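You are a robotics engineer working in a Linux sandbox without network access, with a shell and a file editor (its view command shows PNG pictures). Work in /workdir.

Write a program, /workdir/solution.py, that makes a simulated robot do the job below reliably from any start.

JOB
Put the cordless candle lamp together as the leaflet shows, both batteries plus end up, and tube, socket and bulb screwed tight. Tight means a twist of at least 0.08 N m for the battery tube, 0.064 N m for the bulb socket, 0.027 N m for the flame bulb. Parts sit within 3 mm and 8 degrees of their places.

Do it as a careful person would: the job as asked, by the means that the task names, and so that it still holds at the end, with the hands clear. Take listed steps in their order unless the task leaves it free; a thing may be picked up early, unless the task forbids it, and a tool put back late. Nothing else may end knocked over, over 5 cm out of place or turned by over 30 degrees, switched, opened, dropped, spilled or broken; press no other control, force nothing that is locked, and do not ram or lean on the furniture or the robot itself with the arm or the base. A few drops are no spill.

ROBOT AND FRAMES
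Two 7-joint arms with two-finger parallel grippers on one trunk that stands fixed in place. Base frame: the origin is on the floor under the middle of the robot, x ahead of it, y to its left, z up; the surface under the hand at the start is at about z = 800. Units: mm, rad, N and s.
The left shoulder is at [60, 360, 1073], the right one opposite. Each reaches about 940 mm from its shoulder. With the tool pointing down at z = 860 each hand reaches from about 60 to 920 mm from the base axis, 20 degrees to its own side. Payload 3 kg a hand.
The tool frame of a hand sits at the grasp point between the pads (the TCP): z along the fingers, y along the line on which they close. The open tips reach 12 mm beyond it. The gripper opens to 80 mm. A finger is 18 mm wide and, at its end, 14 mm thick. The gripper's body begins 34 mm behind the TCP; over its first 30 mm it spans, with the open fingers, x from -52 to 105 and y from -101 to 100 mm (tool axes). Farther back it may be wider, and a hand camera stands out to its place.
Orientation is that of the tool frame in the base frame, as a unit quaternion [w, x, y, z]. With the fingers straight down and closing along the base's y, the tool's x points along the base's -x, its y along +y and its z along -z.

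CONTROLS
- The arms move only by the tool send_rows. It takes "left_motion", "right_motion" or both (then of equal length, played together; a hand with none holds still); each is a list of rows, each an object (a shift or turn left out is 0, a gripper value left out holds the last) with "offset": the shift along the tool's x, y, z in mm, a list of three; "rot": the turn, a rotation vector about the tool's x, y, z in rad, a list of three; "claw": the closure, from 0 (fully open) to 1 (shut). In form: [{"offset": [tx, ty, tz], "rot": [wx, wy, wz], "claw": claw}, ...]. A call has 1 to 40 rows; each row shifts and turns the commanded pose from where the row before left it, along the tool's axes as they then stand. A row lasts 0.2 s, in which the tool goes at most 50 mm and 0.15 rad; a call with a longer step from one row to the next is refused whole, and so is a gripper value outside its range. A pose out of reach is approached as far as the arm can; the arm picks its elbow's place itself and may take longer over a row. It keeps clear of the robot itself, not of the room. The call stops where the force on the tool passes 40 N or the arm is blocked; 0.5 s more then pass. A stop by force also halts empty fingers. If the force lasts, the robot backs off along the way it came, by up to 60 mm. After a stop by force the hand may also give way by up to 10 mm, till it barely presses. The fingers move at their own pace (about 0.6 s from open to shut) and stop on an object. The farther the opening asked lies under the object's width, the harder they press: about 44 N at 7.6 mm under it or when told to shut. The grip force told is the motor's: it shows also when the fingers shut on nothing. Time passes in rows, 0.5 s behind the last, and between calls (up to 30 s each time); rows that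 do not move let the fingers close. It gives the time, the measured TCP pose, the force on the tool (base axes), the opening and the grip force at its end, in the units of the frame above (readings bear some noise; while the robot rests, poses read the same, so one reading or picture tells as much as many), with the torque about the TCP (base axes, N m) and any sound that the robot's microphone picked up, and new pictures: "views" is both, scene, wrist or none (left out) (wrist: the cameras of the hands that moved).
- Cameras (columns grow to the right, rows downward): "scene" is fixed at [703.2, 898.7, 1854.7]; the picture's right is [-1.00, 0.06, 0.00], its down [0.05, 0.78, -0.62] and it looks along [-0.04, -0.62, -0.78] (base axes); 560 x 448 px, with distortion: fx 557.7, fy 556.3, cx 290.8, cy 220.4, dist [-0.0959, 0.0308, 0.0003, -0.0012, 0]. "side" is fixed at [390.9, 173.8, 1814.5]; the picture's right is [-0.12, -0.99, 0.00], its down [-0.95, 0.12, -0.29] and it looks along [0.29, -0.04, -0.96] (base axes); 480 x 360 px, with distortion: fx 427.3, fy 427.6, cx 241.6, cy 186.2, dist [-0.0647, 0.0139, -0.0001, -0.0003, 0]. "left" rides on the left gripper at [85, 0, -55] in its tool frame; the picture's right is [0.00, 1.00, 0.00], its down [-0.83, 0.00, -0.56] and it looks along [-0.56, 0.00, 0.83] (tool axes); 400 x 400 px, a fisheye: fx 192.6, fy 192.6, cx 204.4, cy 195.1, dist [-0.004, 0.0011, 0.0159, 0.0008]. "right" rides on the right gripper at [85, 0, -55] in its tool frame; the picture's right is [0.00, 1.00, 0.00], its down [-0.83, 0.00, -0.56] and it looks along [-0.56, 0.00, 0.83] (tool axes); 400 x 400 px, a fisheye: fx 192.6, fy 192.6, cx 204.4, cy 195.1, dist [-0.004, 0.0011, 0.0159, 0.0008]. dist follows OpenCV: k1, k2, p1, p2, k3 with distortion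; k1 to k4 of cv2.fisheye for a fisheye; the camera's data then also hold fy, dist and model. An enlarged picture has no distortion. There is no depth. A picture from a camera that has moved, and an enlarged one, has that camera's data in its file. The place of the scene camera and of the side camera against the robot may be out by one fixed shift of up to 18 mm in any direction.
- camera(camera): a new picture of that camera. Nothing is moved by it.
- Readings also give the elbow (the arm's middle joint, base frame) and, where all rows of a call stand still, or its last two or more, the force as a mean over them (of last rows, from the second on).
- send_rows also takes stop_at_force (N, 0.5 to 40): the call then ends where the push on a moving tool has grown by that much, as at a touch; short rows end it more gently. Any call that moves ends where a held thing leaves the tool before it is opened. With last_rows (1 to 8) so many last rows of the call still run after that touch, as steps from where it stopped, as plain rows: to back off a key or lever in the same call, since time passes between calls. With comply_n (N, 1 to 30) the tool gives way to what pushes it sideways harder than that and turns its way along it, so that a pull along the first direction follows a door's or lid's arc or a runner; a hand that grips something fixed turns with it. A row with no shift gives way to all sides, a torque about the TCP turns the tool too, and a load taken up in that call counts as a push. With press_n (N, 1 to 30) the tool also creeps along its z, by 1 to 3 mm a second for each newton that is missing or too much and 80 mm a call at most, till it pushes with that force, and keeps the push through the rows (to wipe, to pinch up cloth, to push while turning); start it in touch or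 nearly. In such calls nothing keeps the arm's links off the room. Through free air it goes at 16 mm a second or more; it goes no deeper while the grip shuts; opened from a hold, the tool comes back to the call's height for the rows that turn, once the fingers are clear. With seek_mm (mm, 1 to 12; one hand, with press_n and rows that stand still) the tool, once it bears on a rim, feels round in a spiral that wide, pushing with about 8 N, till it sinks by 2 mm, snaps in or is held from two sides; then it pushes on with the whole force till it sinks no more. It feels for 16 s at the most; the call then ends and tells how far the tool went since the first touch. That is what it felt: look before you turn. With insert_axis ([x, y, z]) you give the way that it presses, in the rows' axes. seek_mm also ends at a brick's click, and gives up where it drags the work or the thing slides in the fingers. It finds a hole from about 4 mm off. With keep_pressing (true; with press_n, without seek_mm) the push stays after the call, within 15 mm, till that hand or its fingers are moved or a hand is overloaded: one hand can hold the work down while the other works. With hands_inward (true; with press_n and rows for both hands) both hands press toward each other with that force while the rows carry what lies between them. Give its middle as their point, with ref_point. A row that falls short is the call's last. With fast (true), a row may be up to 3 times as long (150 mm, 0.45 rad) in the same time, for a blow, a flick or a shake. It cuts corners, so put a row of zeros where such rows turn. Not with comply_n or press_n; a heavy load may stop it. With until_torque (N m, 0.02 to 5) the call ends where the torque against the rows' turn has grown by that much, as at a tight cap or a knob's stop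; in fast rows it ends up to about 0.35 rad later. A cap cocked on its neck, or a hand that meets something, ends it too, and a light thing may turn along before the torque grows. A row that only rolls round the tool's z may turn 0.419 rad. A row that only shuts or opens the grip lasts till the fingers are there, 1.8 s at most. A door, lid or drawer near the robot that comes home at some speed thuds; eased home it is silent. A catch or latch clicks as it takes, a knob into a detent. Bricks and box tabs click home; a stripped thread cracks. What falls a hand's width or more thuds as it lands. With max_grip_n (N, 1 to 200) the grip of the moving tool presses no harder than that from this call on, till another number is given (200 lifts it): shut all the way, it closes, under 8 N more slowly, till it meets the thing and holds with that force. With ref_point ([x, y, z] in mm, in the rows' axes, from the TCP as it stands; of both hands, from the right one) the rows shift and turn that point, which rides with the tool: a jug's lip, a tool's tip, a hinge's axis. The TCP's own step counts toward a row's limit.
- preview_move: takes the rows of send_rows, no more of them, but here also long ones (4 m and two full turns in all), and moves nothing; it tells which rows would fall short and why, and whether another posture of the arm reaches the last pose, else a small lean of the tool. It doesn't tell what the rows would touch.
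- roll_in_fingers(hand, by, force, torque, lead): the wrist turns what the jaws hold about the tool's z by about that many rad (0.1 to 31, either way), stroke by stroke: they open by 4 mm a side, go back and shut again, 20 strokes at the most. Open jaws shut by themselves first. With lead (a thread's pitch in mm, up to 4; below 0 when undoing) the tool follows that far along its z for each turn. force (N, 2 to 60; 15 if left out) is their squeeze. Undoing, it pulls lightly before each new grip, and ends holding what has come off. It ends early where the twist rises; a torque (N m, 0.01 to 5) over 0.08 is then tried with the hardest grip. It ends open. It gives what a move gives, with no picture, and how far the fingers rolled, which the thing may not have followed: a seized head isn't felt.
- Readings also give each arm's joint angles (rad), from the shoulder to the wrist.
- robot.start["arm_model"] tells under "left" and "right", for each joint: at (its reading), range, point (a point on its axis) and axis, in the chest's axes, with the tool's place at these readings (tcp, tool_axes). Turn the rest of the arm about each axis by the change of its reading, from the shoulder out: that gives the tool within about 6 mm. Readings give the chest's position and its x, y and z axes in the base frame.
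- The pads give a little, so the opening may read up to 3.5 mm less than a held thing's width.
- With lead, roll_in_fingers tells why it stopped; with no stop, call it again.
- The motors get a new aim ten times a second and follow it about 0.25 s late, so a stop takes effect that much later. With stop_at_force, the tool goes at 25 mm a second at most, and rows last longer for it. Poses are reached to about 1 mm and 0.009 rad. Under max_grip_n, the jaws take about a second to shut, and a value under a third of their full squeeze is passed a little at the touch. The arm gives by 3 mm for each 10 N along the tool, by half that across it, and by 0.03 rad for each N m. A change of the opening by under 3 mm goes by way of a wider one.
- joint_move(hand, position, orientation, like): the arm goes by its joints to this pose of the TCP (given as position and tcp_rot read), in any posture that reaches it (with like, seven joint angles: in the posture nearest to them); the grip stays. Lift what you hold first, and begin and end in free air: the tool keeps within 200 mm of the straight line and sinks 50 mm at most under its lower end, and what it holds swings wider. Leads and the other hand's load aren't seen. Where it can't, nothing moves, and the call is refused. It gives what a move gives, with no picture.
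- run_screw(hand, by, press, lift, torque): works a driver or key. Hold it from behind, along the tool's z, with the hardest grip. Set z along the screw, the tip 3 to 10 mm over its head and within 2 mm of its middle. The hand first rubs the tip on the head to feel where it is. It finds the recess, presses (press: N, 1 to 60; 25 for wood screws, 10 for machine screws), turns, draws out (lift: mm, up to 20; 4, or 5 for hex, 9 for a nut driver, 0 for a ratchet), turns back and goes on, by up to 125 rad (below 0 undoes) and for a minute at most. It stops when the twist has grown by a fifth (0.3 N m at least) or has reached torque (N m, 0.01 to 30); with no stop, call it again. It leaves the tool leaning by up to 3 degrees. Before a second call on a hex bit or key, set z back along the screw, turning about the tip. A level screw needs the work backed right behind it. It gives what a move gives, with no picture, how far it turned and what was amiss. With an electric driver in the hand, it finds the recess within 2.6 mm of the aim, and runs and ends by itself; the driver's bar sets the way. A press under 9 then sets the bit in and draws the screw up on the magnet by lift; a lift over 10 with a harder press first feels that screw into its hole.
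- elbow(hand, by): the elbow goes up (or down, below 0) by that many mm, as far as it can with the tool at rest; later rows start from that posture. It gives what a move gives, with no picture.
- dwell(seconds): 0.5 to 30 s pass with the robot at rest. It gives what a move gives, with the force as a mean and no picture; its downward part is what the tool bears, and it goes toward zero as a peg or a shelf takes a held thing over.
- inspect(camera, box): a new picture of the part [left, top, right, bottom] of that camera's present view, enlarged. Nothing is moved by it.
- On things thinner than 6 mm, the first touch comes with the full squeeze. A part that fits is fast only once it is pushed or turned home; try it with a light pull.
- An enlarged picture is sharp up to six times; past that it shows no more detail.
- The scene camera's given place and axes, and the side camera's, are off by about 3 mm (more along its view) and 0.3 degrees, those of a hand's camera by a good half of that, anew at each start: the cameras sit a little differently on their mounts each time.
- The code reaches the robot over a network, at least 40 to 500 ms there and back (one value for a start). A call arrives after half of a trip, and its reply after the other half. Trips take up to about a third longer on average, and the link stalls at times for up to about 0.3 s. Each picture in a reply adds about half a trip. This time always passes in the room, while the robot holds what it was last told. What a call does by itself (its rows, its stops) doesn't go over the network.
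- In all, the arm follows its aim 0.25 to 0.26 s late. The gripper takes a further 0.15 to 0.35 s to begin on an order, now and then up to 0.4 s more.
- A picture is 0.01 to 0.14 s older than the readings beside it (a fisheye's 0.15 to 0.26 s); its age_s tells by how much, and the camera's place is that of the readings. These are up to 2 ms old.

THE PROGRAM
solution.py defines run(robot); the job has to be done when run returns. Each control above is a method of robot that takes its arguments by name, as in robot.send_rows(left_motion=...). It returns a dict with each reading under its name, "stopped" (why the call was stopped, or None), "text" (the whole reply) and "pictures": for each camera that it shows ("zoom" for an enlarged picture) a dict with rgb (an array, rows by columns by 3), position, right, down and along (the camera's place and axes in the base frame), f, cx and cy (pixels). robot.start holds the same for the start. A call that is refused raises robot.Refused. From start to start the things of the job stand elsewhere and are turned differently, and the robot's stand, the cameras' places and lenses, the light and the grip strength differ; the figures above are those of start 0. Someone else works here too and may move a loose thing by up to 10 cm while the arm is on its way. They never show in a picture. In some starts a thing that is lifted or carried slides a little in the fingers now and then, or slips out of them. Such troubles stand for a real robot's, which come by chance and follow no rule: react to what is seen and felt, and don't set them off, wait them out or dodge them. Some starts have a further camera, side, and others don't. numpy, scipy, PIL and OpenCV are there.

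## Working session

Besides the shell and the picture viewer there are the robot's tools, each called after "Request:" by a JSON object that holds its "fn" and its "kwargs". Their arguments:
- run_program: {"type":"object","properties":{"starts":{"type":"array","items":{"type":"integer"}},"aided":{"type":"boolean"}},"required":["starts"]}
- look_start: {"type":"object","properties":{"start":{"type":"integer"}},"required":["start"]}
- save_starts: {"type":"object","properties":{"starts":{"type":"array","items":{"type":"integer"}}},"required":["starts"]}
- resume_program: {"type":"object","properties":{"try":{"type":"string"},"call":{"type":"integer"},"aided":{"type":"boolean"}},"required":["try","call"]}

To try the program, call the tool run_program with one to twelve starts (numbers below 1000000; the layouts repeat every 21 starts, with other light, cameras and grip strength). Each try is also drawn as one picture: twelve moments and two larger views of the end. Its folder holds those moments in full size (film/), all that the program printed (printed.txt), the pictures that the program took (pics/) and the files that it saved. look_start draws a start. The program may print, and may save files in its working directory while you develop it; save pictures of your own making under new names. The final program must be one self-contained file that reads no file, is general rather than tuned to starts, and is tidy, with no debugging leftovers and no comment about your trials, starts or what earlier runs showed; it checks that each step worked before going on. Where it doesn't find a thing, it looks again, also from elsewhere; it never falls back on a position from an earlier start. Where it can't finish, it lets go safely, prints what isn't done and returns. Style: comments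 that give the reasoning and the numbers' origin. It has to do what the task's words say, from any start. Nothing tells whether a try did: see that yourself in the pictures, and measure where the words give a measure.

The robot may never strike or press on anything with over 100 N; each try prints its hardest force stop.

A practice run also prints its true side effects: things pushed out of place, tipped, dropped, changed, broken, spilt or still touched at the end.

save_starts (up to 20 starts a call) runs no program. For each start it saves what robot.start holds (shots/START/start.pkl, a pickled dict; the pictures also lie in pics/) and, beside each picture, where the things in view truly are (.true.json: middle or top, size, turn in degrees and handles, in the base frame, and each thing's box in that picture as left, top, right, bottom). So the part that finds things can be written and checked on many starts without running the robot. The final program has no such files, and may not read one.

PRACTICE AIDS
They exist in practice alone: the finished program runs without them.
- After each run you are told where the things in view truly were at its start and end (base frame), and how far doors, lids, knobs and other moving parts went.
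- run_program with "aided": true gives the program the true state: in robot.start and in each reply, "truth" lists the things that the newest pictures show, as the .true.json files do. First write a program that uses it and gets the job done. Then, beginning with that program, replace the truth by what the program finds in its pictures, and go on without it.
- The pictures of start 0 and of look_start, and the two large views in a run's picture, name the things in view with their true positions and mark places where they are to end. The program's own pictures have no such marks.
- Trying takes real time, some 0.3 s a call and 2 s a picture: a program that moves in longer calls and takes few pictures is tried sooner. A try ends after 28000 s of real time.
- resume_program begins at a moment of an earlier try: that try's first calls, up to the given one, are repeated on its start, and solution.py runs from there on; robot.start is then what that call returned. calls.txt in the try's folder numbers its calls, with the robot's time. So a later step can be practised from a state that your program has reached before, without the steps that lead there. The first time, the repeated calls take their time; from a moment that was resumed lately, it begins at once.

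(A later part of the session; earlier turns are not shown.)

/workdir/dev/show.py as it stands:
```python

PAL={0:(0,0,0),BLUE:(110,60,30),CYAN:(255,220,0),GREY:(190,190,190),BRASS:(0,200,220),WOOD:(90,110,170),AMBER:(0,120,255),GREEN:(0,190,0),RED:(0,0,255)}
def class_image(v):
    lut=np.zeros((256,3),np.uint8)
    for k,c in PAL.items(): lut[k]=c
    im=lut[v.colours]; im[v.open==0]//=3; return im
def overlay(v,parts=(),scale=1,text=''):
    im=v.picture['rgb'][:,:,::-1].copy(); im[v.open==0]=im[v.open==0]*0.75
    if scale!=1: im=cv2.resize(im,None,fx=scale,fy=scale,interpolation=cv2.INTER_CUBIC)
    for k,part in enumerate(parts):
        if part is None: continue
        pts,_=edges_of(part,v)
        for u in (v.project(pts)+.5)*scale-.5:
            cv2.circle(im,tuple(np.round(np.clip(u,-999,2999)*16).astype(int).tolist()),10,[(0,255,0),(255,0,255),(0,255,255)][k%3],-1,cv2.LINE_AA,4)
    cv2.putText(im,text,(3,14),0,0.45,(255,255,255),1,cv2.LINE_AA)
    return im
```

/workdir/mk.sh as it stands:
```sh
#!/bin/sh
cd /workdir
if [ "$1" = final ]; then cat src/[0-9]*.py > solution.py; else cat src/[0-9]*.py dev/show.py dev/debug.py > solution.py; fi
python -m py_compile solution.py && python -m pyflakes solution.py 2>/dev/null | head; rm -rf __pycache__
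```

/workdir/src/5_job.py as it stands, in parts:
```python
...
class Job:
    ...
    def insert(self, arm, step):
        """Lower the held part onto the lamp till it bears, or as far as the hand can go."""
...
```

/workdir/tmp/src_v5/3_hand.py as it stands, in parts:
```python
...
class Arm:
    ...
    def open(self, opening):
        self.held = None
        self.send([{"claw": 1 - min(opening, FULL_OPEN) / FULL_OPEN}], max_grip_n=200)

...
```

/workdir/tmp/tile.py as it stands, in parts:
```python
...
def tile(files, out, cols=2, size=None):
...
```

Request:
{"fn": "run_program", "kwargs": {"starts": [159,160,161,162,163,164,165,166,167,168]}}

```text
start 159: the program ran to its end; ended at 582 s after 241 calls; force stops 0; side effects: none; picture: runs/044_start159/film.png
truly, at the start (base frame, mm): weighted lamp foot middle [835.0, -158.0, 820.0], turned 31.0 degrees; battery middle [871.0, -306.0, 825.0], turned 73.0 degrees; battery middle [668.0, -86.0, 825.0], turned -111.0 degrees; candle sleeve middle [659.0, -172.0, 848.0], turned 111.0 degrees; holly ring middle [624.0, 236.0, 808.0], turned -113.0 degrees; battery tube middle [791.0, -318.0, 860.0], turned 143.0 degrees; bulb socket middle [625.0, -80.0, 811.0], turned -124.0 degrees; flame bulb middle [828.0, -386.0, 829.0], turned -48.0 degrees; drilled parts block middle [680.0, -350.0, 810.0], turned -90.0 degrees; leaflet middle [827.0, 142.0, 933.0], turned -90.0 degrees
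truly, at the end (base frame, mm): weighted lamp foot middle [624.0, 82.0, 820.0], turned 45.0 degrees; battery middle [624.0, 82.0, 923.0], turned 149.0 degrees; battery middle [624.0, 82.0, 873.0], turned -56.0 degrees; candle sleeve middle [625.0, 82.0, 892.0], turned 135.0 degrees; holly ring middle [625.0, 82.0, 852.0], turned -113.0 degrees; battery tube middle [624.0, 82.0, 890.0], turned -172.0 degrees; bulb socket middle [624.0, 82.0, 954.0], turned -109.0 degrees; flame bulb middle [624.0, 82.0, 984.0], turned 15.0 degrees; drilled parts block middle [680.0, -350.0, 810.0], turned -90.0 degrees; tissue box middle [729.0, 552.0, 836.0], turned -72.0 degrees
truly, parts that move: top wrapping sideboard drawer slides from 0 (shut) to 308 (open) mm: 0 at the start, 0 to 0 on the way, 0 at the end; middle wrapping sideboard drawer slides from 0 (shut) to 308 (open) mm: 0 at the start, 0 to 0 on the way, 0 at the end; right wrapping sideboard door turns from 0 (shut) to 108 (open) degrees: 0 at the start, 0 to 0 on the way, 0 at the end
The lamp is together.

start 160: the program ran to its end; ended at 594 s after 237 calls; force stops 0; side effects: none; picture: runs/044_start160/film.png
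truly, at the start (base frame, mm): weighted lamp foot middle [645.0, 251.0, 820.0], turned 180.0 degrees; battery middle [584.0, -101.0, 825.0], turned 178.0 degrees; battery middle [611.0, -183.0, 825.0], turned 96.0 degrees; candle sleeve middle [828.0, -231.0, 848.0], turned 73.0 degrees; holly ring middle [596.0, -12.0, 808.0], turned 45.0 degrees; battery tube middle [847.0, -111.0, 860.0], turned -126.0 degrees; bulb socket middle [726.0, 55.0, 811.0], turned -13.0 degrees; flame bulb middle [765.0, 2.0, 829.0], turned 157.0 degrees; drilled parts block middle [680.0, -200.0, 810.0], turned -90.0 degrees; leaflet middle [821.0, 299.0, 933.0], turned -90.0 degrees
truly, at the end (base frame, mm): weighted lamp foot middle [650.0, 253.0, 820.0], turned 177.0 degrees; battery middle [650.0, 253.0, 873.0], turned -159.0 degrees; battery middle [650.0, 253.0, 923.0], turned -174.0 degrees; candle sleeve middle [650.0, 253.0, 892.0], turned 163.0 degrees; holly ring middle [650.0, 253.0, 852.0], turned 64.0 degrees; battery tube middle [650.0, 253.0, 890.0], turned -70.0 degrees; bulb socket middle [650.0, 253.0, 954.0], turned 6.0 degrees; flame bulb middle [650.0, 253.0, 984.0], turned 52.0 degrees
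truly, parts that move: top wrapping sideboard drawer slides from 0 (shut) to 308 (open) mm: 0 at the start, 0 to 0 on the way, 0 at the end; right wrapping sideboard door turns from 0 (shut) to 108 (open) degrees: 0 at the start, 0 to 0 on the way, 0 at the end
The lamp is together.

start 161: the program ran to its end; ended at 578 s after 246 calls; force stops 0; side effects: none; picture: runs/044_start161/film.png
truly, at the start (base frame, mm): weighted lamp foot middle [632.0, -51.0, 820.0], turned 160.0 degrees; battery middle [728.0, -1.0, 825.0], turned 158.0 degrees; battery middle [564.0, -234.0, 825.0], turned -168.0 degrees; candle sleeve middle [862.0, -144.0, 848.0], turned -100.0 degrees; holly ring middle [610.0, 115.0, 808.0], turned -120.0 degrees; battery tube middle [593.0, -293.0, 860.0], turned -145.0 degrees; bulb socket middle [643.0, 277.0, 811.0], turned 166.0 degrees; flame bulb middle [735.0, -115.0, 829.0], turned 40.0 degrees; leaflet middle [784.0, 237.0, 933.0], turned -91.0 degrees; drilled parts block middle [680.0, -300.0, 810.0], turned -90.0 degrees; tissue box middle [729.0, 602.0, 836.0], turned -72.0 degrees; top wrapping sideboard drawer middle [674.0, 250.0, 630.0], slid to 0.0 (shut 0.0, open 308.0)
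truly, at the end (base frame, mm): weighted lamp foot middle [622.0, -13.0, 820.0], turned 148.0 degrees; battery middle [622.0, -13.0, 923.0], turned -39.0 degrees; battery middle [622.0, -13.0, 873.0], turned 176.0 degrees; candle sleeve middle [622.0, -13.0, 892.0], turned -57.0 degrees; holly ring middle [621.0, -14.0, 852.0], turned -89.0 degrees; battery tube middle [622.0, -13.0, 890.0], turned -126.0 degrees; bulb socket middle [622.0, -13.0, 954.0], turned 70.0 degrees; flame bulb middle [622.0, -13.0, 984.0], turned 39.0 degrees; drilled parts block middle [680.0, -300.0, 810.0], turned -90.0 degrees; tissue box middle [729.0, 602.0, 836.0], turned -72.0 degrees
truly, parts that move: top wrapping sideboard drawer slides from 0 (shut) to 308 (open) mm: 0 at the start, 0 to 0 on the way, 0 at the end; right wrapping sideboard door turns from 0 (shut) to 108 (open) degrees: 0 at the start, 0 to 0 on the way, 0 at the end; middle wrapping sideboard drawer slides from 0 (shut) to 308 (open) mm: 0 at the start, 0 to 0 on the way, 0 at the end
The lamp is together.

start 162: the program ran to its end; ended at 495 s after 226 calls; force stops 0; side effects: none; picture: runs/044_start162/film.png
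truly, at the start (base frame, mm): weighted lamp foot middle [625.0, -90.0, 820.0], turned -174.0 degrees; battery middle [801.0, -314.0, 825.0], turned 17.0 degrees; battery middle [716.0, -61.0, 825.0], turned -36.0 degrees; candle sleeve middle [752.0, -337.0, 848.0], turned -174.0 degrees; holly ring middle [594.0, 164.0, 808.0], turned -160.0 degrees; battery tube middle [743.0, -198.0, 860.0], turned 55.0 degrees; bulb socket middle [668.0, 27.0, 811.0], turned -65.0 degrees; flame bulb middle [816.0, -457.0, 829.0], turned -58.0 degrees; drilled parts block middle [680.0, -350.0, 810.0], turned -90.0 degrees; leaflet middle [829.0, 180.0, 933.0], turned -90.0 degrees
truly, at the end (base frame, mm): weighted lamp foot middle [625.0, -85.0, 820.0], turned -171.0 degrees; battery middle [625.0, -85.0, 923.0], turned 38.0 degrees; battery middle [626.0, -85.0, 873.0], turned -25.0 degrees; candle sleeve middle [626.0, -85.0, 892.0], turned -152.0 degrees; holly ring middle [626.0, -86.0, 852.0], turned -179.0 degrees; battery tube middle [625.0, -85.0, 890.0], turned 61.0 degrees; bulb socket middle [625.0, -85.0, 954.0], turned -37.0 degrees; flame bulb middle [625.0, -85.0, 984.0], turned -36.0 degrees; drilled parts block middle [680.0, -350.0, 810.0], turned -90.0 degrees; tissue box middle [729.0, 551.0, 836.0], turned -72.0 degrees
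truly, parts that move: top wrapping sideboard drawer slides from 0 (shut) to 308 (open) mm: 0 at the start, 0 to 0 on the way, 0 at the end; middle wrapping sideboard drawer slides from 0 (shut) to 308 (open) mm: 0 at the start, 0 to 0 on the way, 0 at the end
The lamp is together.

start 163: the program ran to its end; ended at 585 s after 245 calls; force stops 0; side effects: none; picture: runs/044_start163/film.png
truly, at the start (base frame, mm): weighted lamp foot middle [608.0, 233.0, 820.0], turned 85.0 degrees; battery middle [632.0, -37.0, 825.0], turned -114.0 degrees; battery middle [830.0, -215.0, 825.0], turned 172.0 degrees; candle sleeve middle [809.0, -154.0, 848.0], turned -84.0 degrees; holly ring middle [614.0, 374.0, 808.0], turned 92.0 degrees; battery tube middle [602.0, -186.0, 860.0], turned -50.0 degrees; bulb socket middle [625.0, 28.0, 811.0], turned -50.0 degrees; flame bulb middle [567.0, -98.0, 829.0], turned 85.0 degrees; leaflet middle [785.0, 257.0, 933.0], turned -91.0 degrees
truly, at the end (base frame, mm): weighted lamp foot middle [616.0, 142.0, 820.0], turned 97.0 degrees; battery middle [616.0, 142.0, 873.0], turned -101.0 degrees; battery middle [615.0, 142.0, 923.0], turned -71.0 degrees; candle sleeve middle [616.0, 142.0, 892.0], turned -41.0 degrees; holly ring middle [616.0, 142.0, 852.0], turned 59.0 degrees; battery tube middle [616.0, 142.0, 890.0], turned -26.0 degrees; bulb socket middle [616.0, 142.0, 954.0], turned -16.0 degrees; flame bulb middle [616.0, 142.0, 984.0], turned 98.0 degrees
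truly, parts that move: top wrapping sideboard drawer slides from 0 (shut) to 308 (open) mm: 0 at the start, 0 to 0 on the way, 0 at the end; right wrapping sideboard door turns from 0 (shut) to 108 (open) degrees: 0 at the start, 0 to 0 on the way, 0 at the end; middle wrapping sideboard drawer slides from 0 (shut) to 308 (open) mm: 0 at the start, 0 to 0 on the way, 0 at the end
The lamp is together.

start 164: the program ran to its end; ended at 585 s after 248 calls; force stops 0; side effects: none; picture: runs/044_start164/film.png
truly, at the start (base frame, mm): weighted lamp foot middle [747.0, -35.0, 820.0], turned -28.0 degrees; battery middle [895.0, -56.0, 825.0], turned -39.0 degrees; battery middle [777.0, -218.0, 825.0], turned -74.0 degrees; candle sleeve middle [590.0, -208.0, 848.0], turned 5.0 degrees; holly ring middle [621.0, -69.0, 808.0], turned 23.0 degrees; battery tube middle [609.0, 105.0, 860.0], turned 60.0 degrees; bulb socket middle [686.0, 236.0, 811.0], turned 153.0 degrees; flame bulb middle [795.0, -258.0, 829.0], turned 160.0 degrees; drilled parts block middle [680.0, -250.0, 810.0], turned -90.0 degrees; leaflet middle [834.0, 265.0, 933.0], turned -90.0 degrees
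truly, at the end (base frame, mm): weighted lamp foot middle [627.0, 22.0, 820.0], turned -23.0 degrees; battery middle [626.0, 21.0, 923.0], turned 15.0 degrees; battery middle [627.0, 21.0, 873.0], turned -82.0 degrees; candle sleeve middle [626.0, 21.0, 892.0], turned 35.0 degrees; holly ring middle [626.0, 21.0, 852.0], turned 35.0 degrees; battery tube middle [627.0, 22.0, 890.0], turned 56.0 degrees; bulb socket middle [627.0, 22.0, 954.0], turned 84.0 degrees; flame bulb middle [627.0, 22.0, 984.0], turned -178.0 degrees
truly, parts that move: top wrapping sideboard drawer slides from 0 (shut) to 308 (open) mm: 0 at the start, 0 to 0 on the way, 0 at the end; right wrapping sideboard door turns from 0 (shut) to 108 (open) degrees: 0 at the start, 0 to 0 on the way, 0 at the end; middle wrapping sideboard drawer slides from 0 (shut) to 308 (open) mm: 0 at the start, 0 to 0 on the way, 0 at the end
The lamp is together.

start 165: the program ran to its end; ended at 534 s after 242 calls; force stops 0; side effects: none; picture: runs/044_start165/film.png
truly, at the start (base frame, mm): weighted lamp foot middle [617.0, -105.0, 820.0], turned 34.0 degrees; battery middle [809.0, -402.0, 825.0], turned -114.0 degrees; battery middle [575.0, -310.0, 825.0], turned 150.0 degrees; candle sleeve middle [675.0, 4.0, 848.0], turned -47.0 degrees; holly ring middle [869.0, -97.0, 808.0], turned 103.0 degrees; battery tube middle [773.0, -95.0, 860.0], turned 73.0 degrees; bulb socket middle [668.0, 75.0, 811.0], turned -28.0 degrees; flame bulb middle [739.0, -41.0, 829.0], turned 89.0 degrees; leaflet middle [831.0, 215.0, 933.0], turned -92.0 degrees; drilled parts block middle [680.0, -300.0, 810.0], turned -90.0 degrees; top wrapping sideboard drawer middle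 [674.0, 250.0, 630.0], slid to 0.0 (shut 0.0, open 308.0)
truly, at the end (base frame, mm): weighted lamp foot middle [611.0, -36.0, 820.0], turned 26.0 degrees; battery middle [611.0, -36.0, 873.0], turned 161.0 degrees; candle sleeve middle [610.0, -36.0, 892.0], turned -140.0 degrees; holly ring middle [609.0, -37.0, 852.0], turned 92.0 degrees; battery tube middle [611.0, -36.0, 890.0], turned 69.0 degrees; bulb socket middle [611.0, -36.0, 954.0], turned 13.0 degrees; flame bulb middle [611.0, -36.0, 984.0], turned -26.0 degrees; drilled parts block middle [680.0, -300.0, 810.0], turned -90.0 degrees; tissue box middle [729.0, 601.0, 836.0], turned -72.0 degrees
truly, parts that move: top wrapping sideboard drawer slides from 0 (shut) to 308 (open) mm: 0 at the start, 0 to 0 on the way, 0 at the end; right wrapping sideboard door turns from 0 (shut) to 108 (open) degrees: 0 at the start, 0 to 0 on the way, 0 at the end
The lamp is together.

start 166: the program ran to its end; ended at 458 s after 237 calls; force stops 0; side effects: none; picture: runs/044_start166/film.png
truly, at the start (base frame, mm): weighted lamp foot middle [835.0, -227.0, 820.0], turned -74.0 degrees; battery middle [794.0, -75.0, 825.0], turned 39.0 degrees; battery middle [777.0, -9.0, 825.0], turned 3.0 degrees; candle sleeve middle [789.0, -131.0, 848.0], turned -124.0 degrees; holly ring middle [708.0, -19.0, 808.0], turned -80.0 degrees; battery tube middle [616.0, -171.0, 860.0], turned -101.0 degrees; bulb socket middle [606.0, 91.0, 811.0], turned 88.0 degrees; flame bulb middle [829.0, -346.0, 829.0], turned -124.0 degrees; leaflet middle [774.0, 249.0, 933.0], turned -93.0 degrees; drilled parts block middle [680.0, -250.0, 810.0], turned -90.0 degrees
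truly, at the end (base frame, mm): weighted lamp foot middle [790.0, -249.0, 820.0], turned 20.0 degrees; battery middle [790.0, -249.0, 873.0], turned 47.0 degrees; candle sleeve middle [790.0, -249.0, 892.0], turned -122.0 degrees; holly ring middle [789.0, -249.0, 852.0], turned -116.0 degrees; battery tube middle [790.0, -249.0, 890.0], turned -106.0 degrees; bulb socket middle [790.0, -249.0, 954.0], turned 131.0 degrees; flame bulb middle [790.0, -249.0, 984.0], turned -45.0 degrees
truly, parts that move: top wrapping sideboard drawer slides from 0 (shut) to 308 (open) mm: 0 at the start, 0 to 0 on the way, 0 at the end; right wrapping sideboard door turns from 0 (shut) to 108 (open) degrees: 0 at the start, 0 to 0 on the way, 0 at the end
The lamp is together.

start 167: the program ran to its end; ended at 422 s after 221 calls; force stops 0; side effects: none; picture: runs/044_start167/film.png
truly, at the start (base frame, mm): weighted lamp foot middle [722.0, -141.0, 820.0], turned -90.0 degrees; battery middle [682.0, 54.0, 825.0], turned -143.0 degrees; battery middle [707.0, -47.0, 825.0], turned 166.0 degrees; candle sleeve middle [850.0, -265.0, 848.0], turned 150.0 degrees; holly ring middle [679.0, 158.0, 808.0], turned 72.0 degrees; battery tube middle [806.0, -345.0, 860.0], turned 58.0 degrees; bulb socket middle [603.0, 83.0, 811.0], turned -110.0 degrees; flame bulb middle [636.0, -153.0, 829.0], turned -12.0 degrees; leaflet middle [839.0, 170.0, 933.0], turned -90.0 degrees; drilled parts block middle [680.0, -350.0, 810.0], turned -90.0 degrees
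truly, at the end (base frame, mm): weighted lamp foot middle [726.0, -139.0, 820.0], turned -99.0 degrees; battery middle [726.0, -139.0, 923.0], turned -122.0 degrees; battery middle [726.0, -139.0, 873.0], turned 174.0 degrees; candle sleeve middle [727.0, -139.0, 892.0], turned -163.0 degrees; holly ring middle [727.0, -139.0, 852.0], turned 87.0 degrees; battery tube middle [726.0, -139.0, 890.0], turned 66.0 degrees; bulb socket middle [726.0, -139.0, 954.0], turned -144.0 degrees; flame bulb middle [726.0, -139.0, 984.0], turned 69.0 degrees; drilled parts block middle [680.0, -350.0, 810.0], turned -90.0 degrees; tissue box middle [729.0, 552.0, 836.0], turned -72.0 degrees
truly, parts that move: top wrapping sideboard drawer slides from 0 (shut) to 308 (open) mm: 0 at the start, 0 to 0 on the way, 0 at the end; middle wrapping sideboard drawer slides from 0 (shut) to 308 (open) mm: 0 at the start, 0 to 0 on the way, 0 at the end; right wrapping sideboard door turns from 0 (shut) to 108 (open) degrees: 0 at the start, 0 to 0 on the way, 0 at the end
The lamp is together.

start 168: the program ran to its end; ended at 824 s after 339 calls; force stops 0; side effects: none; picture: runs/044_start168/film.png
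truly, at the start (base frame, mm): weighted lamp foot middle [712.0, 8.0, 820.0], turned -61.0 degrees; battery middle [801.0, -183.0, 825.0], turned -78.0 degrees; battery middle [627.0, 112.0, 825.0], turned 124.0 degrees; candle sleeve middle [652.0, -123.0, 848.0], turned -138.0 degrees; holly ring middle [730.0, 353.0, 808.0], turned 167.0 degrees; battery tube middle [871.0, -23.0, 860.0], turned 111.0 degrees; bulb socket middle [633.0, 164.0, 811.0], turned 15.0 degrees; flame bulb middle [844.0, -326.0, 829.0], turned 154.0 degrees
truly, at the end (base frame, mm): weighted lamp foot middle [718.0, 10.0, 820.0], turned -68.0 degrees; battery middle [718.0, 10.0, 923.0], turned -7.0 degrees; battery middle [718.0, 10.0, 873.0], turned 108.0 degrees; candle sleeve middle [718.0, 10.0, 892.0], turned -134.0 degrees; holly ring middle [718.0, 9.0, 852.0], turned 104.0 degrees; battery tube middle [718.0, 10.0, 890.0], turned 6.0 degrees; bulb socket middle [718.0, 10.0, 954.0], turned -9.0 degrees; flame bulb middle [718.0, 10.0, 984.0], turned -177.0 degrees
truly, parts that move: top wrapping sideboard drawer slides from 0 (shut) to 308 (open) mm: 0 at the start, 0 to 0 on the way, 0 at the end; middle wrapping sideboard drawer slides from 0 (shut) to 308 (open) mm: 0 at the start, 0 to 0 on the way, 0 at the end
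Step 2, attempt 1: the battery tube left the fingers.
Step 2, attempt 2: the fingers met something on the way down to the battery tube.
Step 2, attempt 3: the fingers met something on the way down to the battery tube.
Step 7, attempt 1: the bulb socket is not where it was.
The lamp is together.
```

```bash
cd /workdir; ls runs/044_start165/pics | grep png | tr '\n' ' ' | cut -c1-900; echo; cat tmp/tile.py; python - <<'EOF'
import glob,json
for s in (165,166):
    out=[]
    for f in sorted(glob.glob(f'/workdir/runs/044_start{s}/pics/*zoom*.json')):
        j=json.load(open(f)); 
        if j['f']>1000: out.append((f.split('/')[-1][:3],round(j['f']),[round(x) for x in j['position']]))
    print(s,out)
EOF
```

```text
000_left.png 000_right.png 000_scene.png 000_side.png 004_right.png 006_zoom.png 007_zoom.png 009_right.png 010_zoom.png 011_zoom.png 016_left.png 018_zoom.png 019_zoom.png 021_left.png 022_zoom.png 024_zoom.png 029_right.png 032_zoom.png 040_zoom.png 046_zoom.png 048_right.png 051_zoom.png 059_zoom.png 096_zoom.png 099_right.png 101_zoom.png 108_zoom.png 119_zoom.png 120_zoom.png 122_right.png 124_zoom.png 131_zoom.png 141_zoom.png 142_zoom.png 147_left.png 149_zoom.png 156_zoom.png 167_zoom.png 171_right.png 174_zoom.png 180_zoom.png 190_zoom.png 192_right.png 194_zoom.png 201_zoom.png 233_zoom.png 237_left.png 240_zoom.png 246_zoom.png 279_zoom.png 

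import sys, cv2, numpy as np
def tile(files, out, cols=2, size=None):
    ims=[cv2.imread(f) if isinstance(f,str) else f for f in files]
    if size: ims=[cv2.resize(i,None,fx=size/max(i.shape[:2]),fy=size/max(i.shape[:2]),interpolation=cv2.INTER_AREA if size<max(i.shape[:2]) else cv2.INTER_CUBIC) for i in ims]
    h=max(i.shape[0] for i in ims); w=max(i.shape[1] for i in ims)
    rows=(len(ims)+cols-1)//cols
    S=np.zeros((rows*h,cols*w,3),np.uint8)
    for k,i in enumerate(ims):
        S[k//cols*h:k//cols*h+i.shape[0],k%cols*w:k%cols*w+i.shape[1]]=i
    cv2.imwrite(out,S)
if __name__=='__main__':
    tile(sys.argv[4:],sys.argv[1],int(sys.argv[2]),int(sys.argv[3]) or None)
165 []
166 []
```

```bash
cd /workdir; python - <<'EOF'
import glob,json,sys,cv2
sys.path.insert(0,'tmp'); from tile import tile
fs=[]
for s in (165,166):
    Z=[(json.load(open(f))['f'],f) for f in sorted(glob.glob(f'/workdir/runs/044_start{s}/pics/*zoom*.json'))]
    top=max(z[0] for z in Z); print(s,[(round(a),f.split('/')[-1][:3]) for a,f in Z if a>0.9*top])
    names=[f for _,f in Z]
    pairs=[names[i] for i in range(1,len(names)) if int(names[i].split('/')[-1][:3])==int(names[i-1].split('/')[-1][:3])+1 and int(names[i].split('/')[-1][:3])>30]
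    fs+=[f.replace('.json','.png') for f in pairs[:2]]+[names[-1].replace('.json','.png')]
print([f[-12:] for f in fs]); tile(fs,'tmp/a.png',3,300)
EOF
```

```text
165 [(863, '101'), (858, '124'), (938, '194'), (924, '240')]
166 [(858, '101'), (937, '189'), (912, '232')]
['120_zoom.png', '142_zoom.png', '279_zoom.png', '119_zoom.png', '142_zoom.png', '271_zoom.png']
```

View /workdir/tmp/a.png

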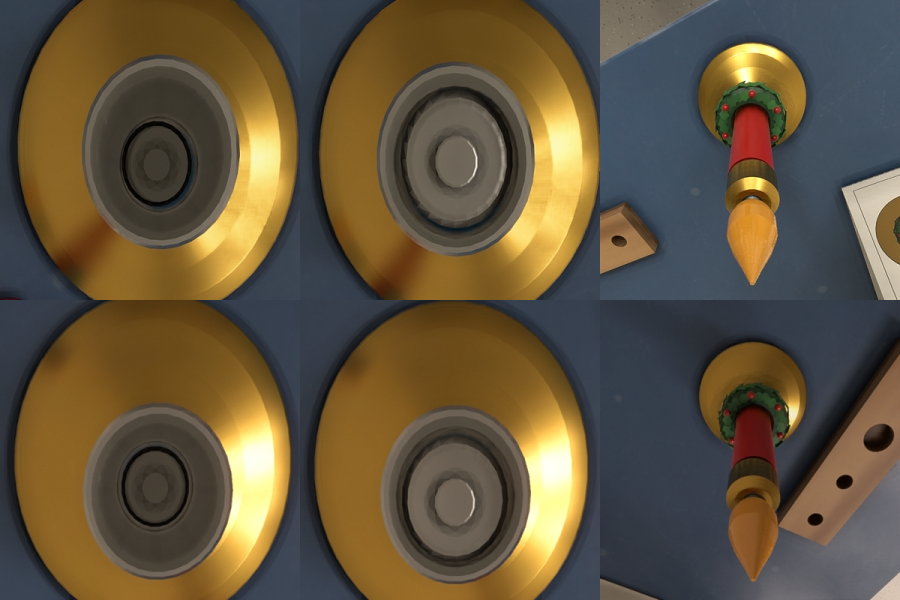

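```bash
cd /workdir; python - <<'EOF'
import glob,json,sys,cv2
sys.path.insert(0,'tmp'); from tile import tile
Z=[(json.load(open(f))['f'],f) for f in sorted(glob.glob(f'/workdir/runs/044_start168/pics/*zoom*.json'))]
import collections
c=collections.Counter(round(a) for a,_ in Z).most_common(1)[0][0]
fs=[f.replace('.json','.png') for a,f in Z if round(a)!=c][:8]
print([f[-12:-9] for f in fs]); tile(fs,'tmp/a.png',4,280)
EOF
```

```text
['007', '011', '019', '023', '032', '043', '047', '056']
```

View /workdir/tmp/a.png

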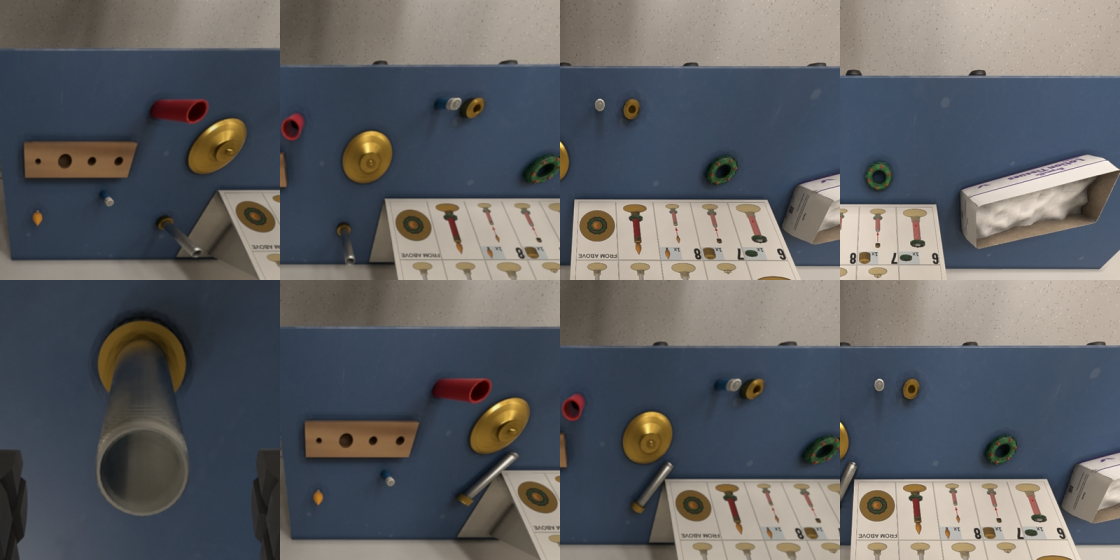

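```bash
cd /workdir; ./mk.sh
```

```text
(no output)
```

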